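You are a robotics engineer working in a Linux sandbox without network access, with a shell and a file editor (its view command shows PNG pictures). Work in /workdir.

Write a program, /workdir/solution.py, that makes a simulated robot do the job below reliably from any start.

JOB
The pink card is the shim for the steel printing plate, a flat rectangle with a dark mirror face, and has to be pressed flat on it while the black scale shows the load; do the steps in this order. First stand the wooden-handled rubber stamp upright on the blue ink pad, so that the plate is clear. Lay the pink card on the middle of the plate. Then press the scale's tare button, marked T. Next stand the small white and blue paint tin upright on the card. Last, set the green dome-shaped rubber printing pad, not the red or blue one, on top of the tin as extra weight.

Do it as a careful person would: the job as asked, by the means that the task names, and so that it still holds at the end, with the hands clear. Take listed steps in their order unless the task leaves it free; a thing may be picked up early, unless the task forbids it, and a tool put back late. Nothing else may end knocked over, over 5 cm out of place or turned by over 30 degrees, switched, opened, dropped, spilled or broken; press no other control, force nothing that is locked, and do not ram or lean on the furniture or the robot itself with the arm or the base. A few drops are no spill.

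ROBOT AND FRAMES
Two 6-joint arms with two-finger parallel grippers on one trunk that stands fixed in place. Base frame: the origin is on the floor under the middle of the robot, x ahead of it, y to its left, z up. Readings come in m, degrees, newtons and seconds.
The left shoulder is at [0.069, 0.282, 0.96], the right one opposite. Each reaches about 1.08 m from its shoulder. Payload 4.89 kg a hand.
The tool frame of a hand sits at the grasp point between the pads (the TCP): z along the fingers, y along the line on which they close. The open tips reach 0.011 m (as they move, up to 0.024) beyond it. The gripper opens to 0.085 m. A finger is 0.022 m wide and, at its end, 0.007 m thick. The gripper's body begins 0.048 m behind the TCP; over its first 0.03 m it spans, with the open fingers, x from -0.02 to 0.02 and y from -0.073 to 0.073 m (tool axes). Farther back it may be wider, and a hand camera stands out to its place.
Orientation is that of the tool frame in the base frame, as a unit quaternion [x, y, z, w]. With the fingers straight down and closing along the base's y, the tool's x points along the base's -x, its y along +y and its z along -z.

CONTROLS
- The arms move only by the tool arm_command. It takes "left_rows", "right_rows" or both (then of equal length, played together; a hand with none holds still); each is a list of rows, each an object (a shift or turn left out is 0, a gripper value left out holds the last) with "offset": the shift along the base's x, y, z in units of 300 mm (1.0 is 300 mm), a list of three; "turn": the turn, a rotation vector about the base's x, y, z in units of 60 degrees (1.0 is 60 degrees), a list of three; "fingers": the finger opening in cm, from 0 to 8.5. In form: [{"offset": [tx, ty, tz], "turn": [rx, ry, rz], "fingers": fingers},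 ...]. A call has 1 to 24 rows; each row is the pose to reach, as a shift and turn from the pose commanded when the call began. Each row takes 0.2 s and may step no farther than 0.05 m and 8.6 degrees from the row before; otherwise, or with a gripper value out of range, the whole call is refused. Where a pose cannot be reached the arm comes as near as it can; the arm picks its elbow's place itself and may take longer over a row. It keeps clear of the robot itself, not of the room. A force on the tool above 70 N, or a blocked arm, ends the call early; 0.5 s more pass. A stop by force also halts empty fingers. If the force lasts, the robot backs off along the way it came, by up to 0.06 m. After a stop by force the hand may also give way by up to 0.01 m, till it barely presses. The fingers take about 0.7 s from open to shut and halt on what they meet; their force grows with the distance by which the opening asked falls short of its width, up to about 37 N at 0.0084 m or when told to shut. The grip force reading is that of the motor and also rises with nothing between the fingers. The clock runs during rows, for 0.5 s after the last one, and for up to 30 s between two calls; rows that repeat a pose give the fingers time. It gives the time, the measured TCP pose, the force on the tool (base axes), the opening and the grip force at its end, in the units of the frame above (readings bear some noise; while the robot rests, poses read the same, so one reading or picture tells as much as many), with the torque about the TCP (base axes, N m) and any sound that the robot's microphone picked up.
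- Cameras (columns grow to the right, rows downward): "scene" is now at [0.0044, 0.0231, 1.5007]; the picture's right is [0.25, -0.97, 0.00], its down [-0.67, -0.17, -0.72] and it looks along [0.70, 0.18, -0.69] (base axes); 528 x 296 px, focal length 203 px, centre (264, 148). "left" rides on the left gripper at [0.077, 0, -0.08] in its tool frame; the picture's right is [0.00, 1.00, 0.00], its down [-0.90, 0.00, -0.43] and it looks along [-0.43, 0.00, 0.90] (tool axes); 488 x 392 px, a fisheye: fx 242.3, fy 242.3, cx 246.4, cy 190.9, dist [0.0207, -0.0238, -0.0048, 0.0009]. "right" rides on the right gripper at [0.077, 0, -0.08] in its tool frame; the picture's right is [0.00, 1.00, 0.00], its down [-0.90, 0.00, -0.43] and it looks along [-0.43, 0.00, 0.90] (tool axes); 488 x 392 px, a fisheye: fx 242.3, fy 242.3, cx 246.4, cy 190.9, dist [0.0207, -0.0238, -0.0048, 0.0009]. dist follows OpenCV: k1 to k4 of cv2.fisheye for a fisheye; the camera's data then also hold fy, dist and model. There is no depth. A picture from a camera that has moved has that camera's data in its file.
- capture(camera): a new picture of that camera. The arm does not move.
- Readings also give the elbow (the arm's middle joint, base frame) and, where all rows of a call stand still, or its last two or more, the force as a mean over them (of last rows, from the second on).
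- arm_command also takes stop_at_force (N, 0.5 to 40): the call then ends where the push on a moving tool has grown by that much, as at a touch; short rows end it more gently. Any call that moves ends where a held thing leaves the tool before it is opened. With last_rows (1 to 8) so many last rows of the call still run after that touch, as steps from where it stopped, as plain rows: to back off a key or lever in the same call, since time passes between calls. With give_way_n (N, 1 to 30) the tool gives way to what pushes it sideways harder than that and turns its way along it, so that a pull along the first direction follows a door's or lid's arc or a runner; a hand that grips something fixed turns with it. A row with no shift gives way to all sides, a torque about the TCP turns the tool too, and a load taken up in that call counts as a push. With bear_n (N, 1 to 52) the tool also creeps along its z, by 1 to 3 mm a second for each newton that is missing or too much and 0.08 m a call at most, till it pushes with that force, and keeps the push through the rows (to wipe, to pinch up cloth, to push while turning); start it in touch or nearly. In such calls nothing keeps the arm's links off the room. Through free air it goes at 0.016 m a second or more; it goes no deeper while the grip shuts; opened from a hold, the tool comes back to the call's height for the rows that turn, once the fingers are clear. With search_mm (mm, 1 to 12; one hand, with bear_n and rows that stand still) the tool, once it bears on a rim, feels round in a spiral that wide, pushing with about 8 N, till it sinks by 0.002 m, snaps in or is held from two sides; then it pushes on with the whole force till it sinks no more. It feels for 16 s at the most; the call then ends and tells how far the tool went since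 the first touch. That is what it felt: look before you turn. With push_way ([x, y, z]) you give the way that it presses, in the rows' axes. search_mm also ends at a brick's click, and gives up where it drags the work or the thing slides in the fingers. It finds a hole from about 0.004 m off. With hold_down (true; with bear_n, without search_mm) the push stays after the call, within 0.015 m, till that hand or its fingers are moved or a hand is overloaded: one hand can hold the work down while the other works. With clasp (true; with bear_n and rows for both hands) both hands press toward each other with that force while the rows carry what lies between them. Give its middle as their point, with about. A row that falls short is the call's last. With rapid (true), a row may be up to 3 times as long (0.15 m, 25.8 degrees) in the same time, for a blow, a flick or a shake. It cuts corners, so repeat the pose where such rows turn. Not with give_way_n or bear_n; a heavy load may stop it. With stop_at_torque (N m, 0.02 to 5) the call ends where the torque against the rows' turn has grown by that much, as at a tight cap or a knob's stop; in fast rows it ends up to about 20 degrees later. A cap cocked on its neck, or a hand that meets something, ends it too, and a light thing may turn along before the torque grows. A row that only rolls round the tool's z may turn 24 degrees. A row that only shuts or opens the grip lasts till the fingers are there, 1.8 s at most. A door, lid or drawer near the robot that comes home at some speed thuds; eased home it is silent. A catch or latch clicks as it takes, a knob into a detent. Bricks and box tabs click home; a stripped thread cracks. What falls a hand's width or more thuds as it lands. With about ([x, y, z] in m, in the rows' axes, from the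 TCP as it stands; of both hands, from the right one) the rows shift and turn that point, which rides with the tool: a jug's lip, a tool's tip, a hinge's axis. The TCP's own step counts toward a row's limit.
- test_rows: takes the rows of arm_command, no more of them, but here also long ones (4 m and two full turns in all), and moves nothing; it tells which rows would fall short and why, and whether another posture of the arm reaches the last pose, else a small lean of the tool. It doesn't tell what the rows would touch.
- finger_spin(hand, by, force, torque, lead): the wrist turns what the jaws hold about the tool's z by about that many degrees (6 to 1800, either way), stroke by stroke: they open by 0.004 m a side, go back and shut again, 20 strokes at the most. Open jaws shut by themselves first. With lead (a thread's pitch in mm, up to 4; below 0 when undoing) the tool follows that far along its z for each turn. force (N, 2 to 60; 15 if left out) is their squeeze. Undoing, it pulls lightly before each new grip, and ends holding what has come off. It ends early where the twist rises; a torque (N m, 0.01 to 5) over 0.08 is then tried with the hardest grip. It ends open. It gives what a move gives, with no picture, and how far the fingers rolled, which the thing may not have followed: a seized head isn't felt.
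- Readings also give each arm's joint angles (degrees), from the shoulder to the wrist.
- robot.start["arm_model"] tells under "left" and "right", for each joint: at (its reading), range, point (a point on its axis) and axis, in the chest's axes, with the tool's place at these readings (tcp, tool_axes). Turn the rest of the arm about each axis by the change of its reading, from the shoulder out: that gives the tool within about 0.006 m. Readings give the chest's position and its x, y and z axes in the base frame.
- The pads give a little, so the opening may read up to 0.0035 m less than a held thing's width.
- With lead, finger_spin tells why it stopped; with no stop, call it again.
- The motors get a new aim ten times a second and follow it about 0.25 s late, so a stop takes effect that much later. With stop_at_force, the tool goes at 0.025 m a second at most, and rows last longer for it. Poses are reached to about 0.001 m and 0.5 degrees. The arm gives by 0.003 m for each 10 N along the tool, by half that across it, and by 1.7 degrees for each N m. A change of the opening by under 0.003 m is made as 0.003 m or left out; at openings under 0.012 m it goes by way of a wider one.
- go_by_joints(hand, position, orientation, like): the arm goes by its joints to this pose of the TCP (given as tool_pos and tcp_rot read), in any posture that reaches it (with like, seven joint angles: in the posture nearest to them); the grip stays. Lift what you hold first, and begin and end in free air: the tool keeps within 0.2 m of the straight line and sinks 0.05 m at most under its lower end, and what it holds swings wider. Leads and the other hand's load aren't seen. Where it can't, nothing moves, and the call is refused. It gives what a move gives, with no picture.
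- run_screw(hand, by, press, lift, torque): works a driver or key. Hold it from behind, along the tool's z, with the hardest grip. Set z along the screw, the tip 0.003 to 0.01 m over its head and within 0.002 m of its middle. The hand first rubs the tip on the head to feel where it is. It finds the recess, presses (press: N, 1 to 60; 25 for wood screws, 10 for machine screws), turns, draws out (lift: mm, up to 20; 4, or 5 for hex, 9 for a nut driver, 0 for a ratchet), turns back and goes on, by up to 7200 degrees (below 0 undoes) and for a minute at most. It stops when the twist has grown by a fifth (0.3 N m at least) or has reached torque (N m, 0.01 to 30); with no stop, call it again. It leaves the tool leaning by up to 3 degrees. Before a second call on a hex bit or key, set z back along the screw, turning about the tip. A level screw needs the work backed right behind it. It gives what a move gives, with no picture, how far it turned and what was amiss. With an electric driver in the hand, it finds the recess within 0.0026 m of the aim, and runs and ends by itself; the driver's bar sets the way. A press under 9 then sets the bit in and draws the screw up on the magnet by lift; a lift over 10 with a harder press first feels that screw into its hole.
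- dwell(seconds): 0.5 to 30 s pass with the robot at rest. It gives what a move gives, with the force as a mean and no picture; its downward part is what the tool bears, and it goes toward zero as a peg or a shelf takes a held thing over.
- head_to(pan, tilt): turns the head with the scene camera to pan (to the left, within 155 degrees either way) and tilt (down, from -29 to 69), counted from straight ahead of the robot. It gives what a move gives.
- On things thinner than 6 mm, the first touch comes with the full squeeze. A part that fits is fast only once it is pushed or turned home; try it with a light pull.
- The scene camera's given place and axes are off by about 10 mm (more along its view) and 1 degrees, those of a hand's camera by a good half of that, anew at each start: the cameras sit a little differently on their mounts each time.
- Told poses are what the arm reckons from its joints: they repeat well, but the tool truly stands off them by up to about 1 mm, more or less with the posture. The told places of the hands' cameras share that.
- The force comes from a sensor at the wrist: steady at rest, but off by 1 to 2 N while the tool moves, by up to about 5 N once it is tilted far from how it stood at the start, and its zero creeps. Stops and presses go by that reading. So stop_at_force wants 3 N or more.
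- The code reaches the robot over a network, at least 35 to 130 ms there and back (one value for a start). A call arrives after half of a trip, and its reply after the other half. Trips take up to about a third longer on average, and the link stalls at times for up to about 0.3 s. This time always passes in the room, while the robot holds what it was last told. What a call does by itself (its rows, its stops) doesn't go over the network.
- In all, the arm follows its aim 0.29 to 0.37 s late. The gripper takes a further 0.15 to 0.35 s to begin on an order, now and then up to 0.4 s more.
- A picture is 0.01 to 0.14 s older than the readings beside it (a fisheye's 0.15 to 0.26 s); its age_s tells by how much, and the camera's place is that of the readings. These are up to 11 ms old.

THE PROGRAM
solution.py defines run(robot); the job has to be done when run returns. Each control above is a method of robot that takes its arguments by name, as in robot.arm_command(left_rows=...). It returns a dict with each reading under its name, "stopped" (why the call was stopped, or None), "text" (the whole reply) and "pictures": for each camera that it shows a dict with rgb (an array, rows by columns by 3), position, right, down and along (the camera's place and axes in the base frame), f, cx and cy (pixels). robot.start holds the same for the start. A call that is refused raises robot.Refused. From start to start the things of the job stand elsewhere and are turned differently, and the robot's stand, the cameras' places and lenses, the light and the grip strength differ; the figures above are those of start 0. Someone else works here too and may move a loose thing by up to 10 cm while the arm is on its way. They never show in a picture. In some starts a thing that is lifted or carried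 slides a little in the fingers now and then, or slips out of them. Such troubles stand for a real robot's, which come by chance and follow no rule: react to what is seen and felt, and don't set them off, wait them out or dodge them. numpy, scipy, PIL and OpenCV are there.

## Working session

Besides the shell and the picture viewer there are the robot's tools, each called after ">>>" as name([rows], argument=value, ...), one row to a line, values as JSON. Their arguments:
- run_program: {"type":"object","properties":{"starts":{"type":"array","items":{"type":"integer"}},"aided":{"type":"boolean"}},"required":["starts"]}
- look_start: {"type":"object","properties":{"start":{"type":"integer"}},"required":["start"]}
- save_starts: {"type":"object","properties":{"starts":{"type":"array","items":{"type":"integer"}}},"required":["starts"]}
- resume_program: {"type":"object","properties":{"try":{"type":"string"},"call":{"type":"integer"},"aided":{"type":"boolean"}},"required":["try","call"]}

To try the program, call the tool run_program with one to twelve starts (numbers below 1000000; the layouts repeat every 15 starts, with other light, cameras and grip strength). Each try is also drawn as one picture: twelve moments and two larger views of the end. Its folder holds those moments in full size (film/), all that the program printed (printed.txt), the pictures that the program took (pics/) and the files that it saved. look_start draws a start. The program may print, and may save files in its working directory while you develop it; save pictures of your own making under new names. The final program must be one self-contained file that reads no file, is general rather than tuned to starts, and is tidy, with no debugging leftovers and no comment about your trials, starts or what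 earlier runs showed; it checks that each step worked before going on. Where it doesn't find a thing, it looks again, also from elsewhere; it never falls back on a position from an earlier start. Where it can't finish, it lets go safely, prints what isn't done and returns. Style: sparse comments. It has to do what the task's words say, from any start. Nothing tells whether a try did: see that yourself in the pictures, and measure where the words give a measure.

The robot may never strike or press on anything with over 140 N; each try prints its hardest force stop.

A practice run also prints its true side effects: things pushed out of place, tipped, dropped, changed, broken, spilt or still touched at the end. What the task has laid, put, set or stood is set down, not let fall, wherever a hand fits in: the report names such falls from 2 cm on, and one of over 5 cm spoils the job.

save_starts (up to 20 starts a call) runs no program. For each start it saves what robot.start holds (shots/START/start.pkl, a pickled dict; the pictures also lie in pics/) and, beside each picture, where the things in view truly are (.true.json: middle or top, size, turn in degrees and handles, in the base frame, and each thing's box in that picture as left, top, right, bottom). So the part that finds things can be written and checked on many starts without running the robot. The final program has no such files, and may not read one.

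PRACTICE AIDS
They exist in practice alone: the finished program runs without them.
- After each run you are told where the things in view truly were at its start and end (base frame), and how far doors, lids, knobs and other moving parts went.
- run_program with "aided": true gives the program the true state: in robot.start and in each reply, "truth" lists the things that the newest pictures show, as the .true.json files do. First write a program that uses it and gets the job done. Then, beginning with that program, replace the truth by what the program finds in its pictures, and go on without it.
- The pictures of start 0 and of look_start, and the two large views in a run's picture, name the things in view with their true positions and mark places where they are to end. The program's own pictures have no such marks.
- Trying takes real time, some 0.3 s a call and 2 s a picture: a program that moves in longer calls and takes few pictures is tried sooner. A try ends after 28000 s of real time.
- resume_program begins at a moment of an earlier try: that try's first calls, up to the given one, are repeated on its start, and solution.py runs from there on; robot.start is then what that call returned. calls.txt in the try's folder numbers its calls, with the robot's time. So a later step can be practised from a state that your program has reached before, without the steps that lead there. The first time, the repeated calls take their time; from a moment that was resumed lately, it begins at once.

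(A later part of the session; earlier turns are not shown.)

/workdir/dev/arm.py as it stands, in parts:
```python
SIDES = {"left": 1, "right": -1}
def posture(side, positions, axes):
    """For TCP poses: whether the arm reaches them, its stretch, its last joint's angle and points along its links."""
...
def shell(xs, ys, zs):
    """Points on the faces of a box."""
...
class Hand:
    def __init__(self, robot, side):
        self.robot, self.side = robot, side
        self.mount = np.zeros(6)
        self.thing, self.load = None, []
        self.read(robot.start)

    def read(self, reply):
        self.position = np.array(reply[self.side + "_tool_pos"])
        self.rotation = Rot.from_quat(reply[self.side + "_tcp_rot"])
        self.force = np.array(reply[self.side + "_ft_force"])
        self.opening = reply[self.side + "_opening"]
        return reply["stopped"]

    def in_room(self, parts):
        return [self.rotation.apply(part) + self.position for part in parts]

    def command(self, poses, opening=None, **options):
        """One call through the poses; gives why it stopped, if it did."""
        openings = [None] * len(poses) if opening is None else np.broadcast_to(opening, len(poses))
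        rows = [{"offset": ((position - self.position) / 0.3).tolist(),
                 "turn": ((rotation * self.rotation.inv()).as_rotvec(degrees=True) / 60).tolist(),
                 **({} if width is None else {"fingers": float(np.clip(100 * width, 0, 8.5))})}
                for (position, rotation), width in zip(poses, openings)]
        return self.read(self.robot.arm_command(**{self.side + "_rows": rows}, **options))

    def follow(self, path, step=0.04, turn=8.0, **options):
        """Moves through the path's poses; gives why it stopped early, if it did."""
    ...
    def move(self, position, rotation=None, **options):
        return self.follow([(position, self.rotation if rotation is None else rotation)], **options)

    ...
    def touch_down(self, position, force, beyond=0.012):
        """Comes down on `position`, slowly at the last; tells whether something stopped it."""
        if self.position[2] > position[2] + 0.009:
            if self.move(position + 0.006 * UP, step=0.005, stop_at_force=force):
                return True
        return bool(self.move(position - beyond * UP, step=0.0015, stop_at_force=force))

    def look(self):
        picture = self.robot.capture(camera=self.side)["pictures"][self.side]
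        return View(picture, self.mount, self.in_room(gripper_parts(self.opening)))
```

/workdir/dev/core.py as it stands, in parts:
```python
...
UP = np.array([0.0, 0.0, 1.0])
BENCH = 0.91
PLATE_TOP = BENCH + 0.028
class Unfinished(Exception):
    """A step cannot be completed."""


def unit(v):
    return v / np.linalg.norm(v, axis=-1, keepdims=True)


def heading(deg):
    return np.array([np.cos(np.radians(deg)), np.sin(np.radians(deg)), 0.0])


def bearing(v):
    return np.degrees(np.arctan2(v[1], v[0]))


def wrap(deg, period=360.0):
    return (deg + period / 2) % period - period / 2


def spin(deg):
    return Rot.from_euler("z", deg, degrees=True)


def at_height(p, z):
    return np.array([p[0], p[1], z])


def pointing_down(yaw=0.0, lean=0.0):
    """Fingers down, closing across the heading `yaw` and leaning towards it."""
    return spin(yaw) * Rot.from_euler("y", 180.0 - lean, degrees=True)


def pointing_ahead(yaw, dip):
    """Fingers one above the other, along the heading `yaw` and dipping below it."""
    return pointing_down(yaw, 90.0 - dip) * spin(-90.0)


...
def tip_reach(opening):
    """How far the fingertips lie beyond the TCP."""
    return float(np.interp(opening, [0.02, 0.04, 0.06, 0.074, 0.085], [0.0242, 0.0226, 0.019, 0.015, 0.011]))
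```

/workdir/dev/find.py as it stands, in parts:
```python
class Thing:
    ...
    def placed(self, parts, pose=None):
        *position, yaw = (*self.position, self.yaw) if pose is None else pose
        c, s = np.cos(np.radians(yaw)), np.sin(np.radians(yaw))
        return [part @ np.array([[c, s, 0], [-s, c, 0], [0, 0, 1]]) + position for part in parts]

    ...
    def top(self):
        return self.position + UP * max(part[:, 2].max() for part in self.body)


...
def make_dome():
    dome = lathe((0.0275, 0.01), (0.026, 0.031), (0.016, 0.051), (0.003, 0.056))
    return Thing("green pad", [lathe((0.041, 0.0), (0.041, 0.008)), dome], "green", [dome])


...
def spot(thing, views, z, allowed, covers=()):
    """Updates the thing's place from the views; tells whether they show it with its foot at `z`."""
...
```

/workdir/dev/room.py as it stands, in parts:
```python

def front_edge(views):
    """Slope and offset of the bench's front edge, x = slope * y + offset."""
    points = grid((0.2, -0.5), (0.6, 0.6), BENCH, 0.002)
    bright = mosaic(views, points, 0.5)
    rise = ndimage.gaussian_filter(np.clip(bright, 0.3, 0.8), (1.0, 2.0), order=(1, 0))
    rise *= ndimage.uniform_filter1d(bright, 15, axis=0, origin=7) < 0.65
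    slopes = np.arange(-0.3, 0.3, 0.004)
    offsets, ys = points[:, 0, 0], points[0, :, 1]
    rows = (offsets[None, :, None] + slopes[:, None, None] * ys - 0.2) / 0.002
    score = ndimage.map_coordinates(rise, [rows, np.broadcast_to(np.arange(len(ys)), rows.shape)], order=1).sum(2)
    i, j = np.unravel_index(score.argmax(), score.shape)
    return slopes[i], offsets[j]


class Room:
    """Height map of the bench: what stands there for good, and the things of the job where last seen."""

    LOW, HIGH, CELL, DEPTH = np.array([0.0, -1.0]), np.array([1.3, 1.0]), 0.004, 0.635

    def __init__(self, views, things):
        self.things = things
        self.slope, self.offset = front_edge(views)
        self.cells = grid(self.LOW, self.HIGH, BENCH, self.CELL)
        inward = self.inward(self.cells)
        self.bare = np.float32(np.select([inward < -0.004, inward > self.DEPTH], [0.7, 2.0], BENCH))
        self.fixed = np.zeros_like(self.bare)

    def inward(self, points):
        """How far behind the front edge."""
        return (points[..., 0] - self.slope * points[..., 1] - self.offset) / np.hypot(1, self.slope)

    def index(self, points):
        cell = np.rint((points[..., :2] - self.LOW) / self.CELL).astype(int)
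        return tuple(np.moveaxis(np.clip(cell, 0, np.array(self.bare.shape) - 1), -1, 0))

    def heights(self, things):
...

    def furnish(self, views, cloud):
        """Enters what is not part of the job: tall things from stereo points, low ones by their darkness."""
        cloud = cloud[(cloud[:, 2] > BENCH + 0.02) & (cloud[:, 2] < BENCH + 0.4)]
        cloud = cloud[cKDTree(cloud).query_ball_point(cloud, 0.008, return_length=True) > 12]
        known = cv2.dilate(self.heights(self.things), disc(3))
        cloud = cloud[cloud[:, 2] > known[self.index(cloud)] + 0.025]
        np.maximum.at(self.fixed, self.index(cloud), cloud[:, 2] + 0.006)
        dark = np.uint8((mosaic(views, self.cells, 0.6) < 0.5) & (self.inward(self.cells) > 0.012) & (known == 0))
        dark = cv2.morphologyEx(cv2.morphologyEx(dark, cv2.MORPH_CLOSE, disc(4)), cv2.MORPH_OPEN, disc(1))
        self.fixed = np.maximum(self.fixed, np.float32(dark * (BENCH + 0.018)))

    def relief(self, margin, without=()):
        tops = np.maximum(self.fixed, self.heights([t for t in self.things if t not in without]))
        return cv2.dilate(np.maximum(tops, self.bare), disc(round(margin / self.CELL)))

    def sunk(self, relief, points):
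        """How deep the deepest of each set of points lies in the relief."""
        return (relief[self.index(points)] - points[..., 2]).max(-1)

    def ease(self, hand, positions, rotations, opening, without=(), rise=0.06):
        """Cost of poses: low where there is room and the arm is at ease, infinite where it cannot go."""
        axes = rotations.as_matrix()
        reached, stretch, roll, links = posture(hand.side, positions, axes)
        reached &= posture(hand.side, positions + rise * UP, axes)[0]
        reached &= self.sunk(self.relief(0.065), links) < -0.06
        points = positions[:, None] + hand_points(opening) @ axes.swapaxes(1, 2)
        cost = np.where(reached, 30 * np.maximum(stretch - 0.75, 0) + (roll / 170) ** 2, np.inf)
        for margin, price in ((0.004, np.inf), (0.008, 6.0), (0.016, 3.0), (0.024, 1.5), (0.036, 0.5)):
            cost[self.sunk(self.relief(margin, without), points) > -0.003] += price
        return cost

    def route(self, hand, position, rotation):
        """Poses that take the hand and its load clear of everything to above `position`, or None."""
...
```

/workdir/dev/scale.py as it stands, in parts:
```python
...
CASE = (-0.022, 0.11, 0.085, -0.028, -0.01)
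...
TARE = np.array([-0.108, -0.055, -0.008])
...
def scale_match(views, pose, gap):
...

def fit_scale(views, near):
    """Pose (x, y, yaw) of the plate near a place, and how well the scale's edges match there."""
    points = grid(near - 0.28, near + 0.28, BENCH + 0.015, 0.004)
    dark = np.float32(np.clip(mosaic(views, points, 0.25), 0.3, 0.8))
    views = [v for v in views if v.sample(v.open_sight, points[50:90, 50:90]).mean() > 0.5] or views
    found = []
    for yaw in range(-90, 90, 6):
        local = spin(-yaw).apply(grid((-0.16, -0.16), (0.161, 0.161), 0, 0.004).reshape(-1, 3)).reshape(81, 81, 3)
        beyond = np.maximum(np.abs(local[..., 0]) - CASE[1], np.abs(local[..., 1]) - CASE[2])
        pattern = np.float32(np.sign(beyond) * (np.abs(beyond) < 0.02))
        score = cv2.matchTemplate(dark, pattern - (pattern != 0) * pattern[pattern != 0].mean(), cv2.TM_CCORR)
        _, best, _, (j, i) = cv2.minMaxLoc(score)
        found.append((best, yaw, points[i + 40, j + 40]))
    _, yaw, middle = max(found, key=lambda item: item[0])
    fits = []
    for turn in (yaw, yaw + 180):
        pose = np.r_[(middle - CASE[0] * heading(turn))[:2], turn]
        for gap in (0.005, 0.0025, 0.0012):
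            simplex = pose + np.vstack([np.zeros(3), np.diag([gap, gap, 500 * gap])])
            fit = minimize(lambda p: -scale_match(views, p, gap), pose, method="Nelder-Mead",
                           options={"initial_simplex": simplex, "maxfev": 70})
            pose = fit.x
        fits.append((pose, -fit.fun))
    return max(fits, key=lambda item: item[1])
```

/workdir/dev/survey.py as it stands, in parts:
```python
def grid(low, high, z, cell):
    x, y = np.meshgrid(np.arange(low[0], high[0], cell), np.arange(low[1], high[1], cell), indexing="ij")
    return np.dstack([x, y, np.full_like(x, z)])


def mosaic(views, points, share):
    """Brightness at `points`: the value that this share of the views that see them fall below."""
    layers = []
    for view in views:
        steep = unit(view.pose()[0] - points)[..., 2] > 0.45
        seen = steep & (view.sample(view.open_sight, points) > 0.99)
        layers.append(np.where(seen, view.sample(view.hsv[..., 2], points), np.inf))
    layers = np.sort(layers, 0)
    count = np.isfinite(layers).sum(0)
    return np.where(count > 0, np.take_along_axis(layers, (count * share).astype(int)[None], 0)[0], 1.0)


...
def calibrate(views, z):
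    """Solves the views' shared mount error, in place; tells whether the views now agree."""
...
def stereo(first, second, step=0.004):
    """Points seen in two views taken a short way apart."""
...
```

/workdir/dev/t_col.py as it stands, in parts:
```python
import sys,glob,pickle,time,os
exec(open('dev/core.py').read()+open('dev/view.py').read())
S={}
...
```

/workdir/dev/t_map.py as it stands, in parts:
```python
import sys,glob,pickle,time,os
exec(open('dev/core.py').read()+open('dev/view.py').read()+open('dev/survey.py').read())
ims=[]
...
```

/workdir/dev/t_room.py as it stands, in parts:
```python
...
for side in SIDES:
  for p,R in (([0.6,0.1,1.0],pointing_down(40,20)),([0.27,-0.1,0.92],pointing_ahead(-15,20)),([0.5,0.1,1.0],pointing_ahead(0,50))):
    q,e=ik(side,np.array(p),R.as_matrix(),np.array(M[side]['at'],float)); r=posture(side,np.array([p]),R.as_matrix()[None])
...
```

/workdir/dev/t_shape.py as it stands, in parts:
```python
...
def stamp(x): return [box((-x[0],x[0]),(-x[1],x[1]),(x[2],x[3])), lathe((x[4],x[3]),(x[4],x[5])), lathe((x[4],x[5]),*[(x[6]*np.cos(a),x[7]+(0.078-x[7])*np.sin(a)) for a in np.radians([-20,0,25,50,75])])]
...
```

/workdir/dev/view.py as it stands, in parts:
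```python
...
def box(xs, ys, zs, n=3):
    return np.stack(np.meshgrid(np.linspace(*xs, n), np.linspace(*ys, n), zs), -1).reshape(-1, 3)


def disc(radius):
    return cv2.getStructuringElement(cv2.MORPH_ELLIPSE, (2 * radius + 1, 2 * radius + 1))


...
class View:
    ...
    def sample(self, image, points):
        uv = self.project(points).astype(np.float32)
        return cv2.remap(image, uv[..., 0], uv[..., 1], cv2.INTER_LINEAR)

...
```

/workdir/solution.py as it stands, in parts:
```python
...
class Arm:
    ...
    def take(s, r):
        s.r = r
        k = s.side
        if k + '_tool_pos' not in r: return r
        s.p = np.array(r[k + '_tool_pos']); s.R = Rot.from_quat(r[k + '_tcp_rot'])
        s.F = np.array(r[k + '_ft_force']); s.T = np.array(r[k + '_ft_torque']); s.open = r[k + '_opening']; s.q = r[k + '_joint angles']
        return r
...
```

```bash
cd /workdir && python3 - <<'EOF'
s=open('dev/core.py').read()
s=s.replace('''    """A step cannot be completed."""
''','''    """A step cannot be completed."""


class Setback(Exception):
    """A move did not go as meant; the step can be tried anew."""
''')
s=s.replace('''    return spin(yaw) * Rot.from_euler("y", 180.0 - lean, degrees=True)
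''','''    yaw, lean = np.broadcast_arrays(yaw, lean)
    return Rot.from_euler("ZY", np.c_[yaw.ravel(), 180.0 - lean.ravel()].squeeze(), degrees=True)
''')
s=s.replace('''def pointing_ahead(yaw, dip):
    """Fingers one above the other, along the heading `yaw` and dipping below it."""
    return pointing_down(yaw, 90.0 - dip) * spin(-90.0)
''','''def pointing_ahead(yaw, dip, sign):
    """Fingers one above the other, along the heading `yaw` and dipping below it; camera on the right for sign 1."""
    return pointing_down(yaw, 90.0 - dip) * spin(-90.0 * sign)
''')
open('dev/core.py','w').write(s)

s=open('dev/room.py').read()
a=s.index('def front_edge'); b=s.index('class Room')
s=s[:a]+'''def front_edge(views):
    """Slope and offset of the bench's front edge, x = slope * y + offset."""
    xs, ys = np.arange(0.2, 0.6, 0.002), np.arange(-0.45, 0.6, 0.01)
    bright = np.clip(mosaic(views, np.dstack(np.broadcast_arrays(xs[:, None], ys, BENCH)), 0.5), 0.3, 0.8)
    rise = ndimage.gaussian_filter1d(bright, 1.5, axis=0, order=1) * (np.roll(bright, 5, 0) < 0.6)
    slopes = np.arange(-0.3, 0.3, 0.004)
    rows = (xs[:, None] + slopes[:, None, None] * ys - xs[0]) / 0.002
    score = ndimage.map_coordinates(rise, [rows, np.broadcast_to(np.arange(len(ys)), rows.shape)], order=1).sum(2)
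    i, j = np.unravel_index(score.argmax(), score.shape)
    return slopes[i], xs[j]


'''+s[b:]
a=s.index('    def furnish'); b=s.index('    def sunk')
s=s[:a]+'''    def furnish(self, views, cloud):
        """Enters what is not part of the job: tall things from stereo points, low ones by their darkness."""
        known = cv2.dilate(self.heights(self.things), disc(3))
        cloud = cloud[cloud[:, 2] > np.maximum(known[self.index(cloud)] + 0.03, BENCH + 0.02)]
        cloud = cloud[cKDTree(cloud).query_ball_point(cloud, 0.008, return_length=True) > 12]
        self.tall[:] = 0
        np.maximum.at(self.tall, self.index(cloud), cloud[:, 2] + 0.006)
        groups, _ = ndimage.label(cv2.dilate(self.tall, disc(2)))
        self.tall[np.bincount(groups.ravel(), self.tall.ravel() > 0)[groups] < 16] = 0
        self.tall = cv2.morphologyEx(self.tall, cv2.MORPH_CLOSE, disc(4))
        bright = np.uint8(np.clip(100 * mosaic(views, self.cells, 0.6), 0, 255))
        dark = (bright < 0.7 * cv2.medianBlur(bright, 61)) & (self.inward(self.cells) > 0.012) & (known == 0)
        dark = cv2.morphologyEx(cv2.morphologyEx(np.uint8(dark), cv2.MORPH_CLOSE, disc(6)), cv2.MORPH_OPEN, disc(2))
        self.low = np.float32(dark * (BENCH + 0.018))

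    def relief(self, margin, without=(), low=True):
        layers = [self.bare, self.tall, self.low * low, self.heights([t for t in self.things if t not in without])]
        return cv2.dilate(np.maximum.reduce(layers), disc(round(margin / self.CELL)))

'''+s[b:]
s=s.replace("self.fixed = np.zeros_like(self.bare)","self.tall, self.low = np.zeros_like(self.bare), np.zeros_like(self.bare)")
s=s.replace("self.relief(margin, without), points) > -0.003]","self.relief(margin, without, margin > 0.004), points) > slack]")
s=s.replace("def ease(self, hand, positions, rotations, opening, without=(), rise=0.06):","def ease(self, hand, positions, rotations, opening, without=(), rise=0.07, slack=-0.003):")
s=s.replace("        axes = rotations.as_matrix()\n        reached, stretch","        axes = rotations.as_matrix()\n        positions = np.broadcast_to(positions, (len(axes), 3))\n        reached, stretch")
open('dev/room.py','w').write(s)

s=open('dev/scale.py').read()
a=s.index('def fit_scale')
s=s[:a]+'''def scale_guesses(views, near):
    """The two ways in which the scale may stand on the darkest patch of its size near a place."""
    points = grid(near[:2] - 0.28, near[:2] + 0.28, BENCH + 0.015, 0.004)
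    bright = np.float32(np.clip(mosaic(views, points, 0.25), 0.3, 0.8))
    around, found = grid((-0.16, -0.16), (0.161, 0.161), 0, 0.004), []
    for yaw in range(-90, 90, 6):
        beyond = np.maximum(np.abs(around @ heading(yaw)) - CASE[1], np.abs(around @ heading(yaw + 90)) - CASE[2])
        band = np.abs(beyond) < 0.02
        pattern = np.float32(band * (np.sign(beyond) - np.sign(beyond[band]).mean()))
        _, best, _, (j, i) = cv2.minMaxLoc(cv2.matchTemplate(bright, pattern, cv2.TM_CCORR))
        found.append((best, yaw, points[i + 40, j + 40]))
    _, yaw, middle = max(found, key=lambda item: item[0])
    return [np.r_[(middle - CASE[0] * heading(turn))[:2], turn] for turn in (yaw, yaw + 180)]


def fit_scale(views, pose):
    """Moves the plate's `pose` (x, y, yaw) till the scale's edges match the views; gives it with the match."""
    face = grid(pose[:2] - 0.1, pose[:2] + 0.1, PLATE_TOP, 0.02)
    views = sorted(views, key=lambda v: -v.sample(v.open_sight, face).mean())[:4]
    for gap in (0.005, 0.0025, 0.0012):
        simplex = pose + np.vstack([np.zeros(3), np.diag([gap, gap, 500 * gap])])
        fit = minimize(lambda p: -scale_match(views, p, gap), pose, method="Nelder-Mead",
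                       options={"initial_simplex": simplex, "maxfev": 60})
        pose = fit.x
    return pose, -fit.fun


def spot_scale(scale, views, near):
    """Updates the scale's place from the views; tells whether they show it."""
    if scale.position is not None:
        known = np.r_[scale.position[:2], scale.yaw]
        pose, match = fit_scale(views, known)
        if match > 0.4 and np.all(np.abs(pose - known) < [0.005, 0.005, 3]):
            scale.position, scale.yaw = at_height((pose + known) / 2, PLATE_TOP), (pose[2] + known[2]) / 2
            return True
    pose, match = max((fit_scale(views, guess) for guess in scale_guesses(views, near)), key=lambda fit: fit[1])
    if match > 0.4:
        scale.position, scale.yaw = at_height(pose, PLATE_TOP), wrap(pose[2])
    return match > 0.4
'''
open('dev/scale.py','w').write(s)
s=open('dev/survey.py').read()
s=s.replace('''        steep = unit(view.pose()[0] - points)[..., 2] > 0.45
        seen = steep & (view.sample(view.open_sight, points) > 0.99)
        layers.append(np.where(seen, view.sample(view.hsv[..., 2], points), np.inf))
''','''        clear, bright = cv2.split(view.sample(np.dstack([view.open_sight, view.hsv[..., 2]]), points))
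        steep = unit(view.pose()[0] - points)[..., 2] > 0.45
        layers.append(np.where(steep & (clear > 0.99), bright, np.inf))
''')
open('dev/survey.py','w').write(s)
EOF
cat > dev/job.py <<'EOF'


# height of the TCP over the foot, width there, and the opening that clears it
HOLDS = {"stamp": (0.062, 0.0326, 0.065), "tin": (0.045, 0.074, 0.085), "green pad": (0.028, 0.054, 0.085)}
HOVER = 0.07
CARD_LENGTH = 0.127
OVERHANG = 0.042


def card_grip(hand, far_end, yaw, slope, dip, opening):
    """TCP pose with the card's near end on the lower finger while the card rises from `far_end` by `slope`."""
    rotation = pointing_ahead(yaw, dip, SIDES[hand.side])
    near_end = far_end - CARD_LENGTH * (np.cos(np.radians(slope)) * heading(yaw) - np.sin(np.radians(slope)) * UP)
    return near_end + rotation.apply([0, -SIDES[hand.side] * opening / 2, -0.002]), rotation


class Job:
    def __init__(self, robot):
        self.hands = [Hand(robot, side) for side in SIDES]
        self.hand = self.room = None
        self.middle = np.clip(np.mean([hand.position[1] for hand in self.hands]), 0.0, 0.2)
        self.things = [make() for make in (make_scale, make_felt, make_card, make_stamp, make_tin, make_dome)]
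        self.scale, self.felt, self.card, self.stamp, self.tin, self.dome = self.things

    # --- moving about

    def travel(self, hand, position, rotation, opening=None):
        """Takes a hand to a pose, clear of everything, once the other hand is out of the way."""
        if hand is not self.hand:
            self.hand = hand
            for other in self.hands:
                if other is not hand:
                    self.park(other)
        if opening is not None and abs(opening - hand.opening) > 0.003:
            hand.grip(opening)
        self.go(hand, position, rotation)

    def go(self, hand, position, rotation):
        path = self.room.route(hand, position, rotation) if self.room else [(position, rotation)]
        if path is None:
            raise Setback(f"no clear way for the {hand.side} hand")
        legs = [path[:1], path[1:]] if self.room and path[0][0][2] > hand.position[2] + 0.01 else [path]
        if path[-1][0][2] > position[2] + 0.001:
            legs.append([(position, rotation)])
        for leg in legs:
            self.must(hand.follow(leg, step=0.025 if hand.load else 0.04))

    def park(self, hand):
        s = SIDES[hand.side]
        position = np.array([0.42, 0.62 * s, 1.17])
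        if np.linalg.norm(hand.position - position) > 0.02:
            self.go(hand, position, pointing_down(20 * s))

    @staticmethod
    def must(stopped):
        if stopped:
            raise Setback(stopped)

    def let_go(self):
        """Sets down whatever is still held, and lifts the hand off."""
        hand = self.hand
        if hand and hand.thing:
            if hand.opening > HOLDS.get(hand.thing.name, (0, 0.009))[1] - 0.008:
                lowest = np.vstack(hand.in_room(hand.load))[:, 2].min()
                hand.touch_down(hand.position - (lowest - BENCH) * UP, 4)
            self.release(hand)

    def release(self, hand):
        hand.carry_along()
        opening = HOLDS.get(hand.thing.name, (0, 0, 0.035))[2]
        hand.thing, hand.load = None, []
        hand.grip(opening)
        hand.move(hand.position + HOVER * UP, step=0.02)

    # --- looking

    def survey(self, shift=0.0):
        """Looks over the whole bench with both hands, and maps it."""
        views, clouds = [], []
        for hand in self.hands:
            s, own = SIDES[hand.side], []
            for x, y, yaw, lean in ((0.55, 0.36, 30, 35), (0.6, 0.35, 62, 0), (0.62, 0.21, -70, 0)):
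                for step in (0.0, 0.045):
                    position = np.array([x - shift, self.middle + s * (y + shift), 1.17])
                    position += step * heading(s * (yaw - np.copysign(90, yaw)))
                    self.travel(hand, position, pointing_down(s * yaw, lean), 0.085)
                    own.append(hand.look())
            if not hand.mount.any() and not calibrate(own[1::2] + own[2:3], BENCH):
                hand.mount[:] = 0
                raise Setback(f"the {hand.side} camera's pictures do not agree")
            views += own
            clouds += [stereo(*pair) for pair in zip(own[::2], own[1::2])]
        room = Room(views, self.things)
        if self.scale.position is None and spot(self.stamp, views, PLATE_TOP, room.on_bench):
            spot_scale(self.scale, views, self.stamp.position)
        self.room = room
        missing = [thing for thing in self.things if not self.see(thing, views)]
        room.furnish(views, np.vstack(clouds))
        return missing

    def see(self, thing, views):
        """Updates a thing's place from the views; tells whether they show it."""
        if thing is self.scale:
            return thing.position is not None and spot_scale(thing, views, thing.position)
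        order = self.things.index(thing)
        ground = np.maximum(self.room.heights([t for t in self.things[:order] if t is not self.stamp]), BENCH)
        covers = [part for t in self.things[order + 1:] if t.position is not None for part in t.placed(t.body)]
        last = BENCH if thing.position is None else thing.position[2]
        for z in sorted(np.unique(ground), key=lambda level: abs(level - last)):
            def allowed(pose):
                return self.room.on_bench(pose) and abs(ground[self.room.index(pose)] - z) < 0.001

            if spot(thing, views, float(z), allowed, covers):
                return True
        return False

    def find(self, thing):
        """Looks for a thing from where the hand is, then from two more sides, then all over the bench."""
        hand = self.hand
        if np.linalg.norm(hand.position - thing.position) < 0.2 and self.see(thing, [hand.look()]):
            return
        lean, yaw = np.meshgrid((0, 20, 40), np.arange(-180, 180, 30))
        rotations, seen_from = pointing_down(yaw, lean), []
        positions = thing.top - 0.16 * rotations.apply(UP)
        for _ in range(2):
            costs = np.array([self.room.ease(h, positions, rotations, 0.085, rise=0) + lean.ravel() / 20
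                              + (h is not self.hand) + sum(4 * (np.abs(wrap(yaw.ravel() - y)) < 80) for y in seen_from)
                              for h in self.hands])
            h, best = np.unravel_index(costs.argmin(), costs.shape)
            if np.isfinite(costs[h, best]):
                seen_from.append(yaw.ravel()[best])
                self.travel(self.hands[h], positions[best], rotations[best], 0.085)
                if self.see(thing, [self.hand.look()]):
                    return
        if thing in self.survey() and thing in self.survey(0.08):
            raise Unfinished(f"the {thing.name} is not to be seen")

    def confirm(self, thing, hand, within):
        """Looks again at a thing that the hand is about to meet."""
        position, yaw = thing.position, thing.yaw
        hand.carry_along()
        if not self.see(thing, [hand.look()]):
            raise Setback(f"the {thing.name} is not where it was")
        if np.linalg.norm(thing.position - position) > within or abs(wrap(thing.yaw - yaw, 180)) > 500 * within:
            raise Setback(f"the {thing.name} has moved")

    # --- stamp, tin and pad

    def choose_hold(self, thing, support):
        height, _, opening = HOLDS[thing.name]
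        lean, yaw = np.meshgrid((0, 12, -12, 24, -24), np.arange(-180, 180, 15), indexing="ij")
        turn, costs = support.yaw - thing.yaw if thing.period else 0, []
        for hand in self.hands:
            here, there = (self.room.ease(hand, foot + height * UP, pointing_down(yaw + a, lean), opening, [thing])
                           .reshape(yaw.shape) for foot, a in ((thing.position, 0), (support.top, turn)))
            there = np.minimum(there, np.roll(there, 12, 1)) if thing.period else there.min(1, keepdims=True)
            costs.append(here + there + np.abs(lean) / 15)
        h, *best = np.unravel_index(np.argmin(costs), np.shape(costs))
        if not np.isfinite(np.min(costs)):
            raise Setback(f"no room to take the {thing.name}")
        return self.hands[h], pointing_down(yaw[tuple(best)], lean[tuple(best)])

    def pick(self, thing, support):
        height, width, opening = HOLDS[thing.name]
        hand, rotation = self.choose_hold(thing, support)
        self.travel(hand, thing.position + (height + HOVER) * UP, rotation, opening)
        self.confirm(thing, hand, 0.012)
        self.must(hand.move(thing.position + (height + 0.05) * UP, rotation))
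        self.must(hand.move(thing.position + height * UP, rotation, step=0.005, stop_at_force=5))
        self.confirm(thing, hand, 0.005)
        hand.grip(width - 0.012)
        hand.take(thing)
        if abs(hand.opening - width) > 0.007:
            raise Setback(f"the fingers did not close on the {thing.name}")
        return hand

    def put(self, hand, thing, support):
        for _ in range(3):
            hand.carry_along()
            turns = support.yaw - thing.yaw + np.array([0, 180]) if thing.period else np.arange(-180, 180, 15)
            rotations = Rot.from_rotvec(np.outer(turns, UP), degrees=True) * hand.rotation
            positions = support.top - rotations.apply(hand.foot)
            costs = self.room.ease(hand, positions, rotations, HOLDS[thing.name][2], [thing]) + np.abs(wrap(turns)) / 90
            if not np.isfinite(costs.min()):
                raise Setback(f"no room to set the {thing.name} down")
            position, rotation, before = positions[costs.argmin()], rotations[int(costs.argmin())], support.top
            self.travel(hand, position + 0.025 * UP, rotation)
            hand.carry_along()
            view = hand.look()
            self.see(support, [view])
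            if np.linalg.norm(support.top - before) < 0.008:
                break
        if not hand.touch_down(position, 3):
            raise Setback(f"nothing bears the {thing.name}")
        self.release(hand)

    def rests_on(self, thing, support):
        turned = abs(wrap(thing.yaw - support.yaw, 180)) if thing.period else 0
        return np.linalg.norm(thing.position - support.top) < 0.006 and turned < 10

    def stand(self, thing, support):
        self.find(support)
        for _ in range(7):
            try:
                self.put(self.pick(thing, support), thing, support)
            except Setback as why:
                print(why)
                self.let_go()
            self.find(thing)
            if self.rests_on(thing, support):
                return
        raise Unfinished(f"the {thing.name} does not stand on the {support.name}")

    # --- card

    def edge_places(self):
        """Where the card would jut over the front edge for one of the hands to pinch it."""
        ahead = -np.degrees(np.arctan(self.room.slope))
        for hand, y in product(self.hands, np.arange(0.03, 0.181, 0.03)):
            s = SIDES[hand.side]
            yaw, crossing = ahead - 20 * s, np.array([self.room.offset - s * y * self.room.slope, -s * y, BENCH])
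            position = crossing + (CARD_LENGTH / 2 - OVERHANG) * heading(yaw)
            if self.can_pinch(hand, position, yaw):
                yield position, yaw

    def can_pinch(self, hand, position, yaw):
        near_end, s = position - CARD_LENGTH / 2 * heading(yaw), SIDES[hand.side]
        if not (-0.051 < self.room.inward(near_end) < -0.031 and 0.0 < -s * near_end[1] < 0.19 and 8 < -s * yaw < 32):
            return False
        far_end = position + CARD_LENGTH / 2 * heading(yaw)
        places, rotations = zip(*[card_grip(hand, far_end, yaw, slope, 20, 0.01) for slope in (0, 20)])
        return np.isfinite(self.room.ease(hand, np.array(places), Rot.concatenate(rotations), 0.03, [self.card])).all()

    def slide_path(self, places):
        """Positions and turns of the card along the clearest way to one of the places."""
        card, room = self.card, self.room
        free = room.relief(0, [card]) < card.position[2] + 0.004
        space = np.where(free, ndimage.distance_transform_edt(free), -ndimage.distance_transform_edt(~free)) * room.CELL
        outline = shell((-0.0635, 0.0635), (-0.038, 0.038), (0, 0))[:, :2] @ [1, 1j]
        t, paths = np.linspace(0, 1, 25), []
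        detours = [0, *(r * np.exp(1j * a) for r in (0.04, 0.09) for a in np.arange(8) * np.pi / 4)]
        for (position, yaw), detour, turning in product(places, detours, ((0, 0.85), (0, 0.4), (0.45, 0.85))):
            start, end = card.position[:2] @ [1, 1j], position[:2] @ [1, 1j]
            track = np.interp(t, [0, 0.5, 1], [start, (start + end) / 2 + detour, end])
            turns = np.interp(t, turning, [0, wrap(yaw - card.yaw, 180)])
            swept = track[:, None] + np.exp(1j * np.radians(card.yaw + turns))[:, None] * outline
            gaps = space[room.index(np.stack([swept.real, swept.imag], -1))].min(1)
            positions = np.c_[track.real, track.imag, np.full(len(t), card.top[2] + tip_reach(0.085))]
            if room.inward(positions[12]) > room.inward(position) - 0.002 or not detour:
                cost = np.abs(np.diff(track)).sum() + 0.001 * abs(turns[-1]) + 60 * np.maximum(0.02 - gaps, 0).mean()
                paths.append((cost, positions, turns))
        return [path[1:] for path in sorted(paths, key=lambda path: path[0])[:6]]

    def slide(self, places):
        """Draws the card along under the open fingertips."""
        card = self.card
        for positions, turns in self.slide_path(places):
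            ways = [(hand, pointing_down(card.yaw + side + turns)) for hand in self.hands for side in (90, -90)]
            costs = [self.room.ease(hand, positions + 0.02 * UP, rotations, 0.085, [card]).mean()
                     + 1e3 * (np.ptp(posture(hand.side, positions, rotations.as_matrix())[2]) > 250)
                     + 0.3 * (hand is not self.hand) for hand, rotations in ways]
            if min(costs) < 1e3:
                break
        else:
            raise Setback("no room to slide the card")
        hand, rotations = ways[np.argmin(costs)]
        self.travel(hand, positions[0] + 0.09 * UP, rotations[0], 0.085)
        self.confirm(card, hand, 0.012)
        self.must(hand.move(at_height(card.position, positions[0, 2] + 0.015), step=0.01, stop_at_force=5))
        self.confirm(card, hand, 0.005)
        fade = np.linspace(1, 0, len(turns))
        positions = positions + np.outer(fade, (card.position - positions[0]) * [1, 1, 0])
        hand.touch_down(positions[0], 3, beyond=0.005)
        if abs(hand.position[2] - positions[0, 2]) > 0.006:
            raise Setback("the fingertips are not on the card")
        positions[:, 2] = hand.position[2]
        path = list(zip(positions, rotations))
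        stride = 1 if np.linalg.norm(positions[-1] - positions[0]) > 0.03 or abs(turns[-1]) > 15 else 6
        stopped = hand.follow(path[:1] * 4 + path[stride::stride], step=0.012, turn=5.0, bear_n=9)
        card.position, card.yaw = at_height(hand.position, card.position[2]), card.yaw + turns[-1]
        hand.move(hand.position + 0.1 * UP, step=0.02)
        self.must(stopped)

    def pinch(self, hand):
        """Takes the jutting end of the card by its faces and lifts it about its far end."""
        card = self.card

        def grip(slope, dip, opening):
            yaw = wrap(card.yaw, 180)
            return card_grip(hand, card.position + CARD_LENGTH / 2 * heading(yaw), yaw, slope, dip, opening)

        back = -heading(wrap(card.yaw, 180))
        position, rotation = grip(0, 50, 0.01)
        self.travel(hand, position + 0.02 * back + 0.09 * UP, rotation, 0.03)
        self.confirm(card, hand, 0.006)
        position, rotation = grip(0, 20, 0.01)
        self.must(hand.follow([(position + 0.045 * back + 0.06 * UP, rotation), (position + 0.045 * back, rotation)]))
        self.must(hand.move(position, rotation, step=0.005, stop_at_force=5))
        hand.grip(0.013)
        self.must(hand.follow([grip(slope, 20, 0.013) for slope in np.arange(2, 21, 2)]))
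        hand.grip(0.0)
        hand.thing = card
        hand.load = [box((-0.038, 0.038), (-0.001, 0.001), np.linspace(0.002, 0.002 + CARD_LENGTH, 9), 5)]
        if hand.opening < 0.001:
            raise Setback("the fingers did not close on the card")

    def lay(self, hand):
        """Stands the card's far end on the plate, lowers its near end on one finger and draws that out."""
        plate, dip = self.scale, 50

        def grip(slope, opening):
            yaw = wrap(plate.yaw, 180)
            return card_grip(hand, plate.position + CARD_LENGTH / 2 * heading(yaw), yaw, slope, dip, opening)

        for _ in range(3):
            position, rotation = grip(dip, 0.0015)
            self.travel(hand, position + 0.02 * UP, rotation)
            self.see(plate, [hand.look()])
            if np.linalg.norm(grip(dip, 0.0015)[0] - position) < 0.005:
                break
        hand.move(position + 0.001 * UP, step=0.002, stop_at_force=3)
        hand.thing, hand.load = None, []
        slopes = np.linspace(dip, 11, 16)
        openings = np.interp(slopes, (30, dip), (0.034, 0.013))
        hand.command([grip(dip, 0.013)] * 2, 0.013)
        hand.command([grip(*step) for step in zip(slopes, openings)], openings)
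        self.card.position, self.card.yaw = plate.position, plate.yaw
        hand.move(hand.position - 0.028 * heading(wrap(plate.yaw, 180)), step=0.003)
        hand.move(hand.position + 0.09 * UP, step=0.02)

    def lay_card(self):
        card, plate = self.card, self.scale
        for _ in range(14):
            self.find(card)
            try:
                if card.position[2] > PLATE_TOP - 0.001:
                    self.find(plate)
                    if np.linalg.norm(card.position - plate.position) < 0.004 and abs(wrap(card.yaw - plate.yaw, 180)) < 4:
                        return
                    self.slide([(plate.position, plate.yaw)])
                elif able := [h for h in self.hands if self.can_pinch(h, card.position, wrap(card.yaw, 180))]:
                    self.pinch(able[0])
                    self.lay(able[0])
                else:
                    self.slide(list(self.edge_places()))
            except Setback as why:
                print(why)
                self.let_go()
        raise Unfinished("the card does not lie on the middle of the plate")

    # --- tare

    def tare(self):
        scale, rotations = self.scale, pointing_down(self.scale.yaw + np.arange(-180, 180, 30))
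        for force in (4, 7, 12):
            button = scale.placed([TARE])[0] + tip_reach(0) * UP
            costs = np.array([self.room.ease(hand, button, rotations, 0, [scale]) + 0.5 * (hand is not self.hand)
                              for hand in self.hands])
            h, best = np.unravel_index(costs.argmin(), costs.shape)
            hand = self.hands[h]
            self.travel(hand, button + HOVER * UP, rotations[int(best)], 0.0)
            self.confirm(scale, hand, 0.004)
            hand.touch_down(button, force, beyond=0.006)
            hand.move(button + HOVER * UP, step=0.02)
            hand.look()
            return

    def steps(self):
        return [("standing the stamp on the ink pad", lambda: self.stand(self.stamp, self.felt)),
                ("laying the card on the plate", self.lay_card),
                ("taring the scale", self.tare),
                ("standing the tin on the card", lambda: self.stand(self.tin, self.card)),
                ("setting the green pad on the tin", lambda: self.stand(self.dome, self.tin))]


def run(robot):
    job = Job(robot)
    steps = job.steps()
    try:
        missing = job.survey() and job.survey(0.08)
        if missing:
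            raise Unfinished("not to be seen: " + ", ".join(thing.name for thing in missing))
        while steps:
            steps[0][1]()
            steps.pop(0)
    except (Unfinished, Setback, robot.Refused) as why:
        print(f"{why}; not done: " + ", ".join(name for name, _ in steps))
        job.let_go()
    for hand in job.hands:
        job.park(hand)
EOF
python3 - <<'EOF'
s=open('/workdir/dev/arm.py').read()
s=s.replace('''    def command(self''','''    def take(self, thing):
        back = self.rotation.inv()
        self.thing, self.load = thing, [back.apply(part - self.position) for part in thing.placed(thing.body)]
        self.foot, self.front = back.apply(thing.position - self.position), back.apply(heading(thing.yaw))

    def carry_along(self):
        if self.thing:
            self.thing.position = self.position + self.rotation.apply(self.foot)
            self.thing.yaw = bearing(self.rotation.apply(self.front))

    def command(self''')
s=s.replace("        self.thing, self.load = None, []\n","        self.thing, self.load, self.foot, self.front = None, [], None, None\n")
open('/workdir/dev/arm.py','w').write(s)
s=open('/workdir/dev/job.py').read()
s=s.replace('''        hand.thing = card
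        hand.load = [box((-0.038, 0.038), (-0.001, 0.001), np.linspace(0.002, 0.002 + CARD_LENGTH, 9), 5)]
''','''        hand.thing, hand.foot, hand.front = card, (0.002 + CARD_LENGTH / 2) * UP, UP
        hand.load = [shell((-0.038, 0.038), (0, 0), (0.002, 0.002 + CARD_LENGTH))]
''')
open('/workdir/dev/job.py','w').write(s)
s=open('/workdir/dev/room.py').read()
s=s.replace('''    def index(self''','''    def on_bench(self, point):
        return 0.0 < self.inward(point) < self.DEPTH - 0.02 and abs(point[1]) < 0.85

    def index(self''')
open('/workdir/dev/room.py','w').write(s)
EOF
cat > dev/debug.py <<'EOF'


# ---------------- development logging (not part of the final file)
import pickle, time, traceback
_LOG, _STATE = [], {"truth": {}, "n": 0, "t": 0}
_NAMES = {"stamp": "rubber stamp", "ink pad": "stamp pad", "card": "delivery card", "tin": "small enamel tin",
          "green pad": "spare printing pad", "scale": "steel printing plate"}
np.set_printoptions(precision=4, suppress=True, linewidth=200)
_OUT = open("log.txt", "w")
def _say(*a):
    print("%3d %5.1f" % (_STATE["n"], _STATE["t"]), *a, file=_OUT, flush=True)
class _Robot:
    def __init__(s, robot):
        s._r, s.start, s.Refused = robot, robot.start, robot.Refused
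    def __getattr__(s, name):
        def call(**kw):
            r = getattr(s._r, name)(**kw)
            _STATE["n"] += 1; _STATE["t"] = r.get("clock", _STATE["t"])
            if name == "capture":
                _STATE["truth"] = {t["name"]: t for t in r.get("truth", [])}
            elif name == "arm_command":
                side = "left" if "left_rows" in kw else "right"
                extra = [l for l in r["text"].split("\n") if "sound" in l or "heard" in l]
                _say("  cmd", side, len(kw[side + "_rows"]), {k: v for k, v in kw.items() if "rows" not in k}, r[side + "_tool_pos"], "F", r[side + "_ft_force"], "T", r[side + "_ft_torque"],
                     "op", r[side + "_opening"], r[side + "_finger_force"], "STOP " + r["stopped"] if r["stopped"] else "", *extra)
            return r
        return call
_look = Hand.look
def _look2(self):
    v = _look(self)
    _LOG.append(dict(n=_STATE["n"], side=self.side, picture=v.picture, mount=self.mount, gripper=v.gripper, truth=_STATE["truth"],
                     position=self.position, quat=self.rotation.as_quat(), opening=self.opening, load=self.thing and self.thing.name))
    _say("  look", self.side, len(_LOG) - 1)
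    return v
Hand.look = _look2
_see = Job.see
def _see2(self, thing, views):
    t0 = time.process_time(); ok = _see(self, thing, views)
    t = _STATE["truth"].get(_NAMES[thing.name]) if len(views) == 1 else next((l["truth"][_NAMES[thing.name]] for l in _LOG[::-1] if _NAMES[thing.name] in l["truth"]), None)
    err = ""
    if t and thing.position is not None:
        c = np.array(t.get("centre", t.get("top")))
        err = "err %s %.1f true %s tilt %s" % (((thing.position - c)[:2] * 1000).round(1), wrap(thing.yaw - t["yaw"] + 90 * (thing.name == "scale"), 180) if thing.period or thing.name == "scale" else 0, c, t.get("tilt"))
    _say("SEE", thing.name, ok, thing.position, round(float(thing.yaw), 1), err, "%.1fs" % (time.process_time() - t0))
    return ok
Job.see = _see2
def _trace(name):
    inner = getattr(Job, name)
    def outer(self, *a, **k):
        _say(name.upper(), *[getattr(x, "name", getattr(x, "side", "")) for x in a])
        try:
            return inner(self, *a, **k)
        except (Setback, Unfinished) as e:
            _say("RAISED in", name, repr(e)); raise
    setattr(Job, name, outer)
for _n in ("survey", "find", "pick", "put", "slide", "pinch", "lay", "tare", "let_go", "stand", "lay_card"):
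    if hasattr(Job, _n): _trace(_n)
_init = Job.__init__
def _init2(self, robot):
    _init(self, robot); _STATE["job"] = self
Job.__init__ = _init2
_run = run
def run(robot):
    t0 = time.time()
    try:
        _run(_Robot(robot))
    finally:
        job = _STATE["job"]
        room = job.room and dict(tall=job.room.tall, low=job.room.low, slope=job.room.slope, offset=job.room.offset)
        pickle.dump(dict(looks=_LOG, room=room), open("log.pkl", "wb"))
        print("calls %d, looks %d, clock %.0f, real %.0f" % (_STATE["n"], len(_LOG), _STATE["t"], time.time() - t0))
EOF
cat > build.sh <<'EOF'
#!/bin/sh
# build.sh [dev]
cd /workdir/dev && cat core.py view.py survey.py find.py scale.py arm.py room.py job.py > ../solution.py
[ "$1" = dev ] && cat debug.py >> ../solution.py
cd .. && python3 -c "import solution"
EOF
chmod +x build.sh && ./build.sh dev; rm -f log.txt; sed -i "s/pointing_ahead(-15,20)/pointing_ahead(-15,20,1)/g; s/pointing_ahead(0,50)/pointing_ahead(0,50,1)/" dev/t_room.py; python3 dev/t_room.py | head -4
```

```text
runs/006_start30 -0.003999999999999726 0.4080000000000002 1.2353971004486084 2.544334650039673 0.5485029220581055
runs/006_start35 2.7755575615628914e-16 0.35400000000000015 0.6817550659179688 3.0262162685394287 0.6080243587493896
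runs/006_start38 2.7755575615628914e-16 0.3080000000000001 0.39695215225219727 2.0768749713897705 0.520127534866333
runs/006_start42 -0.003999999999999726 0.3100000000000001 0.35709452629089355 2.1944570541381836 0.5661556720733643
```

>>> run_program(starts=[24], aided=true)

```text
start 24: the simulator could not run this start; take another
```

>>> run_program(starts=[39], aided=true)

```text
start 39: the program ran to its end; ended at 126 s after 54 calls; force stops 0; side effects: none; picture: runs/008_start39/film.png
truly, at the start (base frame, m): rubber stamp middle [0.55, 0.073, 0.977], turned 90.0 degrees; stamp pad top [0.67, -0.208, 0.924], turned -94.0 degrees; delivery card middle [0.366, -0.124, 0.911], turned -49.0 degrees; steel printing plate middle [0.55, 0.073, 0.933], turned 90.0 degrees; ink scale tare button middle [0.442, 0.018, 0.929], slid to -0.0 (shut 0.0, open 0.002); small enamel tin middle [0.604, 0.369, 0.946], turned 147.0 degrees; spare printing pad middle [0.362, 0.237, 0.938], turned -165.0 degrees; red ink cap middle [0.728, 0.36, 1.033], turned -82.0 degrees; blue ink cap middle [0.728, 0.47, 1.033], turned -90.0 degrees; thinner cap middle [0.738, 0.25, 1.033], turned -96.0 degrees; red ink bottle middle [0.728, 0.36, 0.974], turned -82.0 degrees; blue ink bottle middle [0.728, 0.47, 0.974], turned -90.0 degrees; printed green-grip toothbrush middle [0.478, -0.427, 0.923], turned 178.0 degrees; thinner bottle middle [0.738, 0.25, 0.974], turned -96.0 degrees; printed pink-grip toothbrush middle [0.478, -0.467, 0.923], turned 180.0 degrees; solvent spray trigger middle [0.758, -0.493, 1.135], turned to -0.0 degrees (shut 0.0, open 20.0)
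truly, at the end (base frame, m): rubber stamp middle [0.55, 0.073, 0.977], turned 90.0 degrees; stamp pad top [0.67, -0.208, 0.924], turned -94.0 degrees; delivery card middle [0.366, -0.124, 0.911], turned -49.0 degrees; steel printing plate middle [0.55, 0.073, 0.933], turned 90.0 degrees; small enamel tin middle [0.604, 0.369, 0.946], turned 147.0 degrees; spare printing pad middle [0.362, 0.237, 0.938], turned -165.0 degrees; printed orange-grip toothbrush middle [0.478, -0.507, 0.923], turned -178.0 degrees; printed pink-grip toothbrush middle [0.478, -0.467, 0.923], turned 180.0 degrees; steel curing tray middle [0.478, -0.467, 0.918], turned 90.0 degrees; printed green-grip toothbrush middle [0.478, -0.427, 0.923], turned 178.0 degrees; microfibre cloth middle [0.529, -0.811, 0.913], its own corners [[0.394, -0.673, 0.913], [0.39, -0.937, 0.913], [0.657, -0.944, 0.913], [0.66, -0.681, 0.914]], 100% lying open; glass cleaner trigger middle [0.778, -0.643, 1.135], turned to -0.0 degrees (shut 0.0, open 20.0); solvent spray trigger middle [0.758, -0.493, 1.135], turned to -0.0 degrees (shut 0.0, open 20.0); blue ink cap middle [0.728, 0.47, 1.033], turned -90.0 degrees; white mixing cup middle [0.67, 0.78, 0.95], turned 90.0 degrees; solvent spray middle [0.758, -0.53, 1.045], turned -90.0 degrees
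truly, parts that move: ink scale tare button slides from 0 (shut) to 2 (open) mm: -0 at the start, -0 to -0 on the way, -0 at the end; solvent spray trigger turns from 0 (shut) to 20 (open) degrees: -0 at the start, -0 to -0 on the way, -0 at the end; glass cleaner trigger turns from 0 (shut) to 20 (open) degrees: -0 at the start, -0 to -0 on the way, -0 at the end; top ink bench drawer slides from 0 (shut) to 475 (open) mm: 0 at the start, 0 to 0 on the way, 0 at the end
not to be seen: scale; not done: standing the stamp on the ink pad, laying the card on the plate, taring the scale, standing the tin on the card, setting the green pad on the tin
calls 54, looks 24, clock 126, real 209
```

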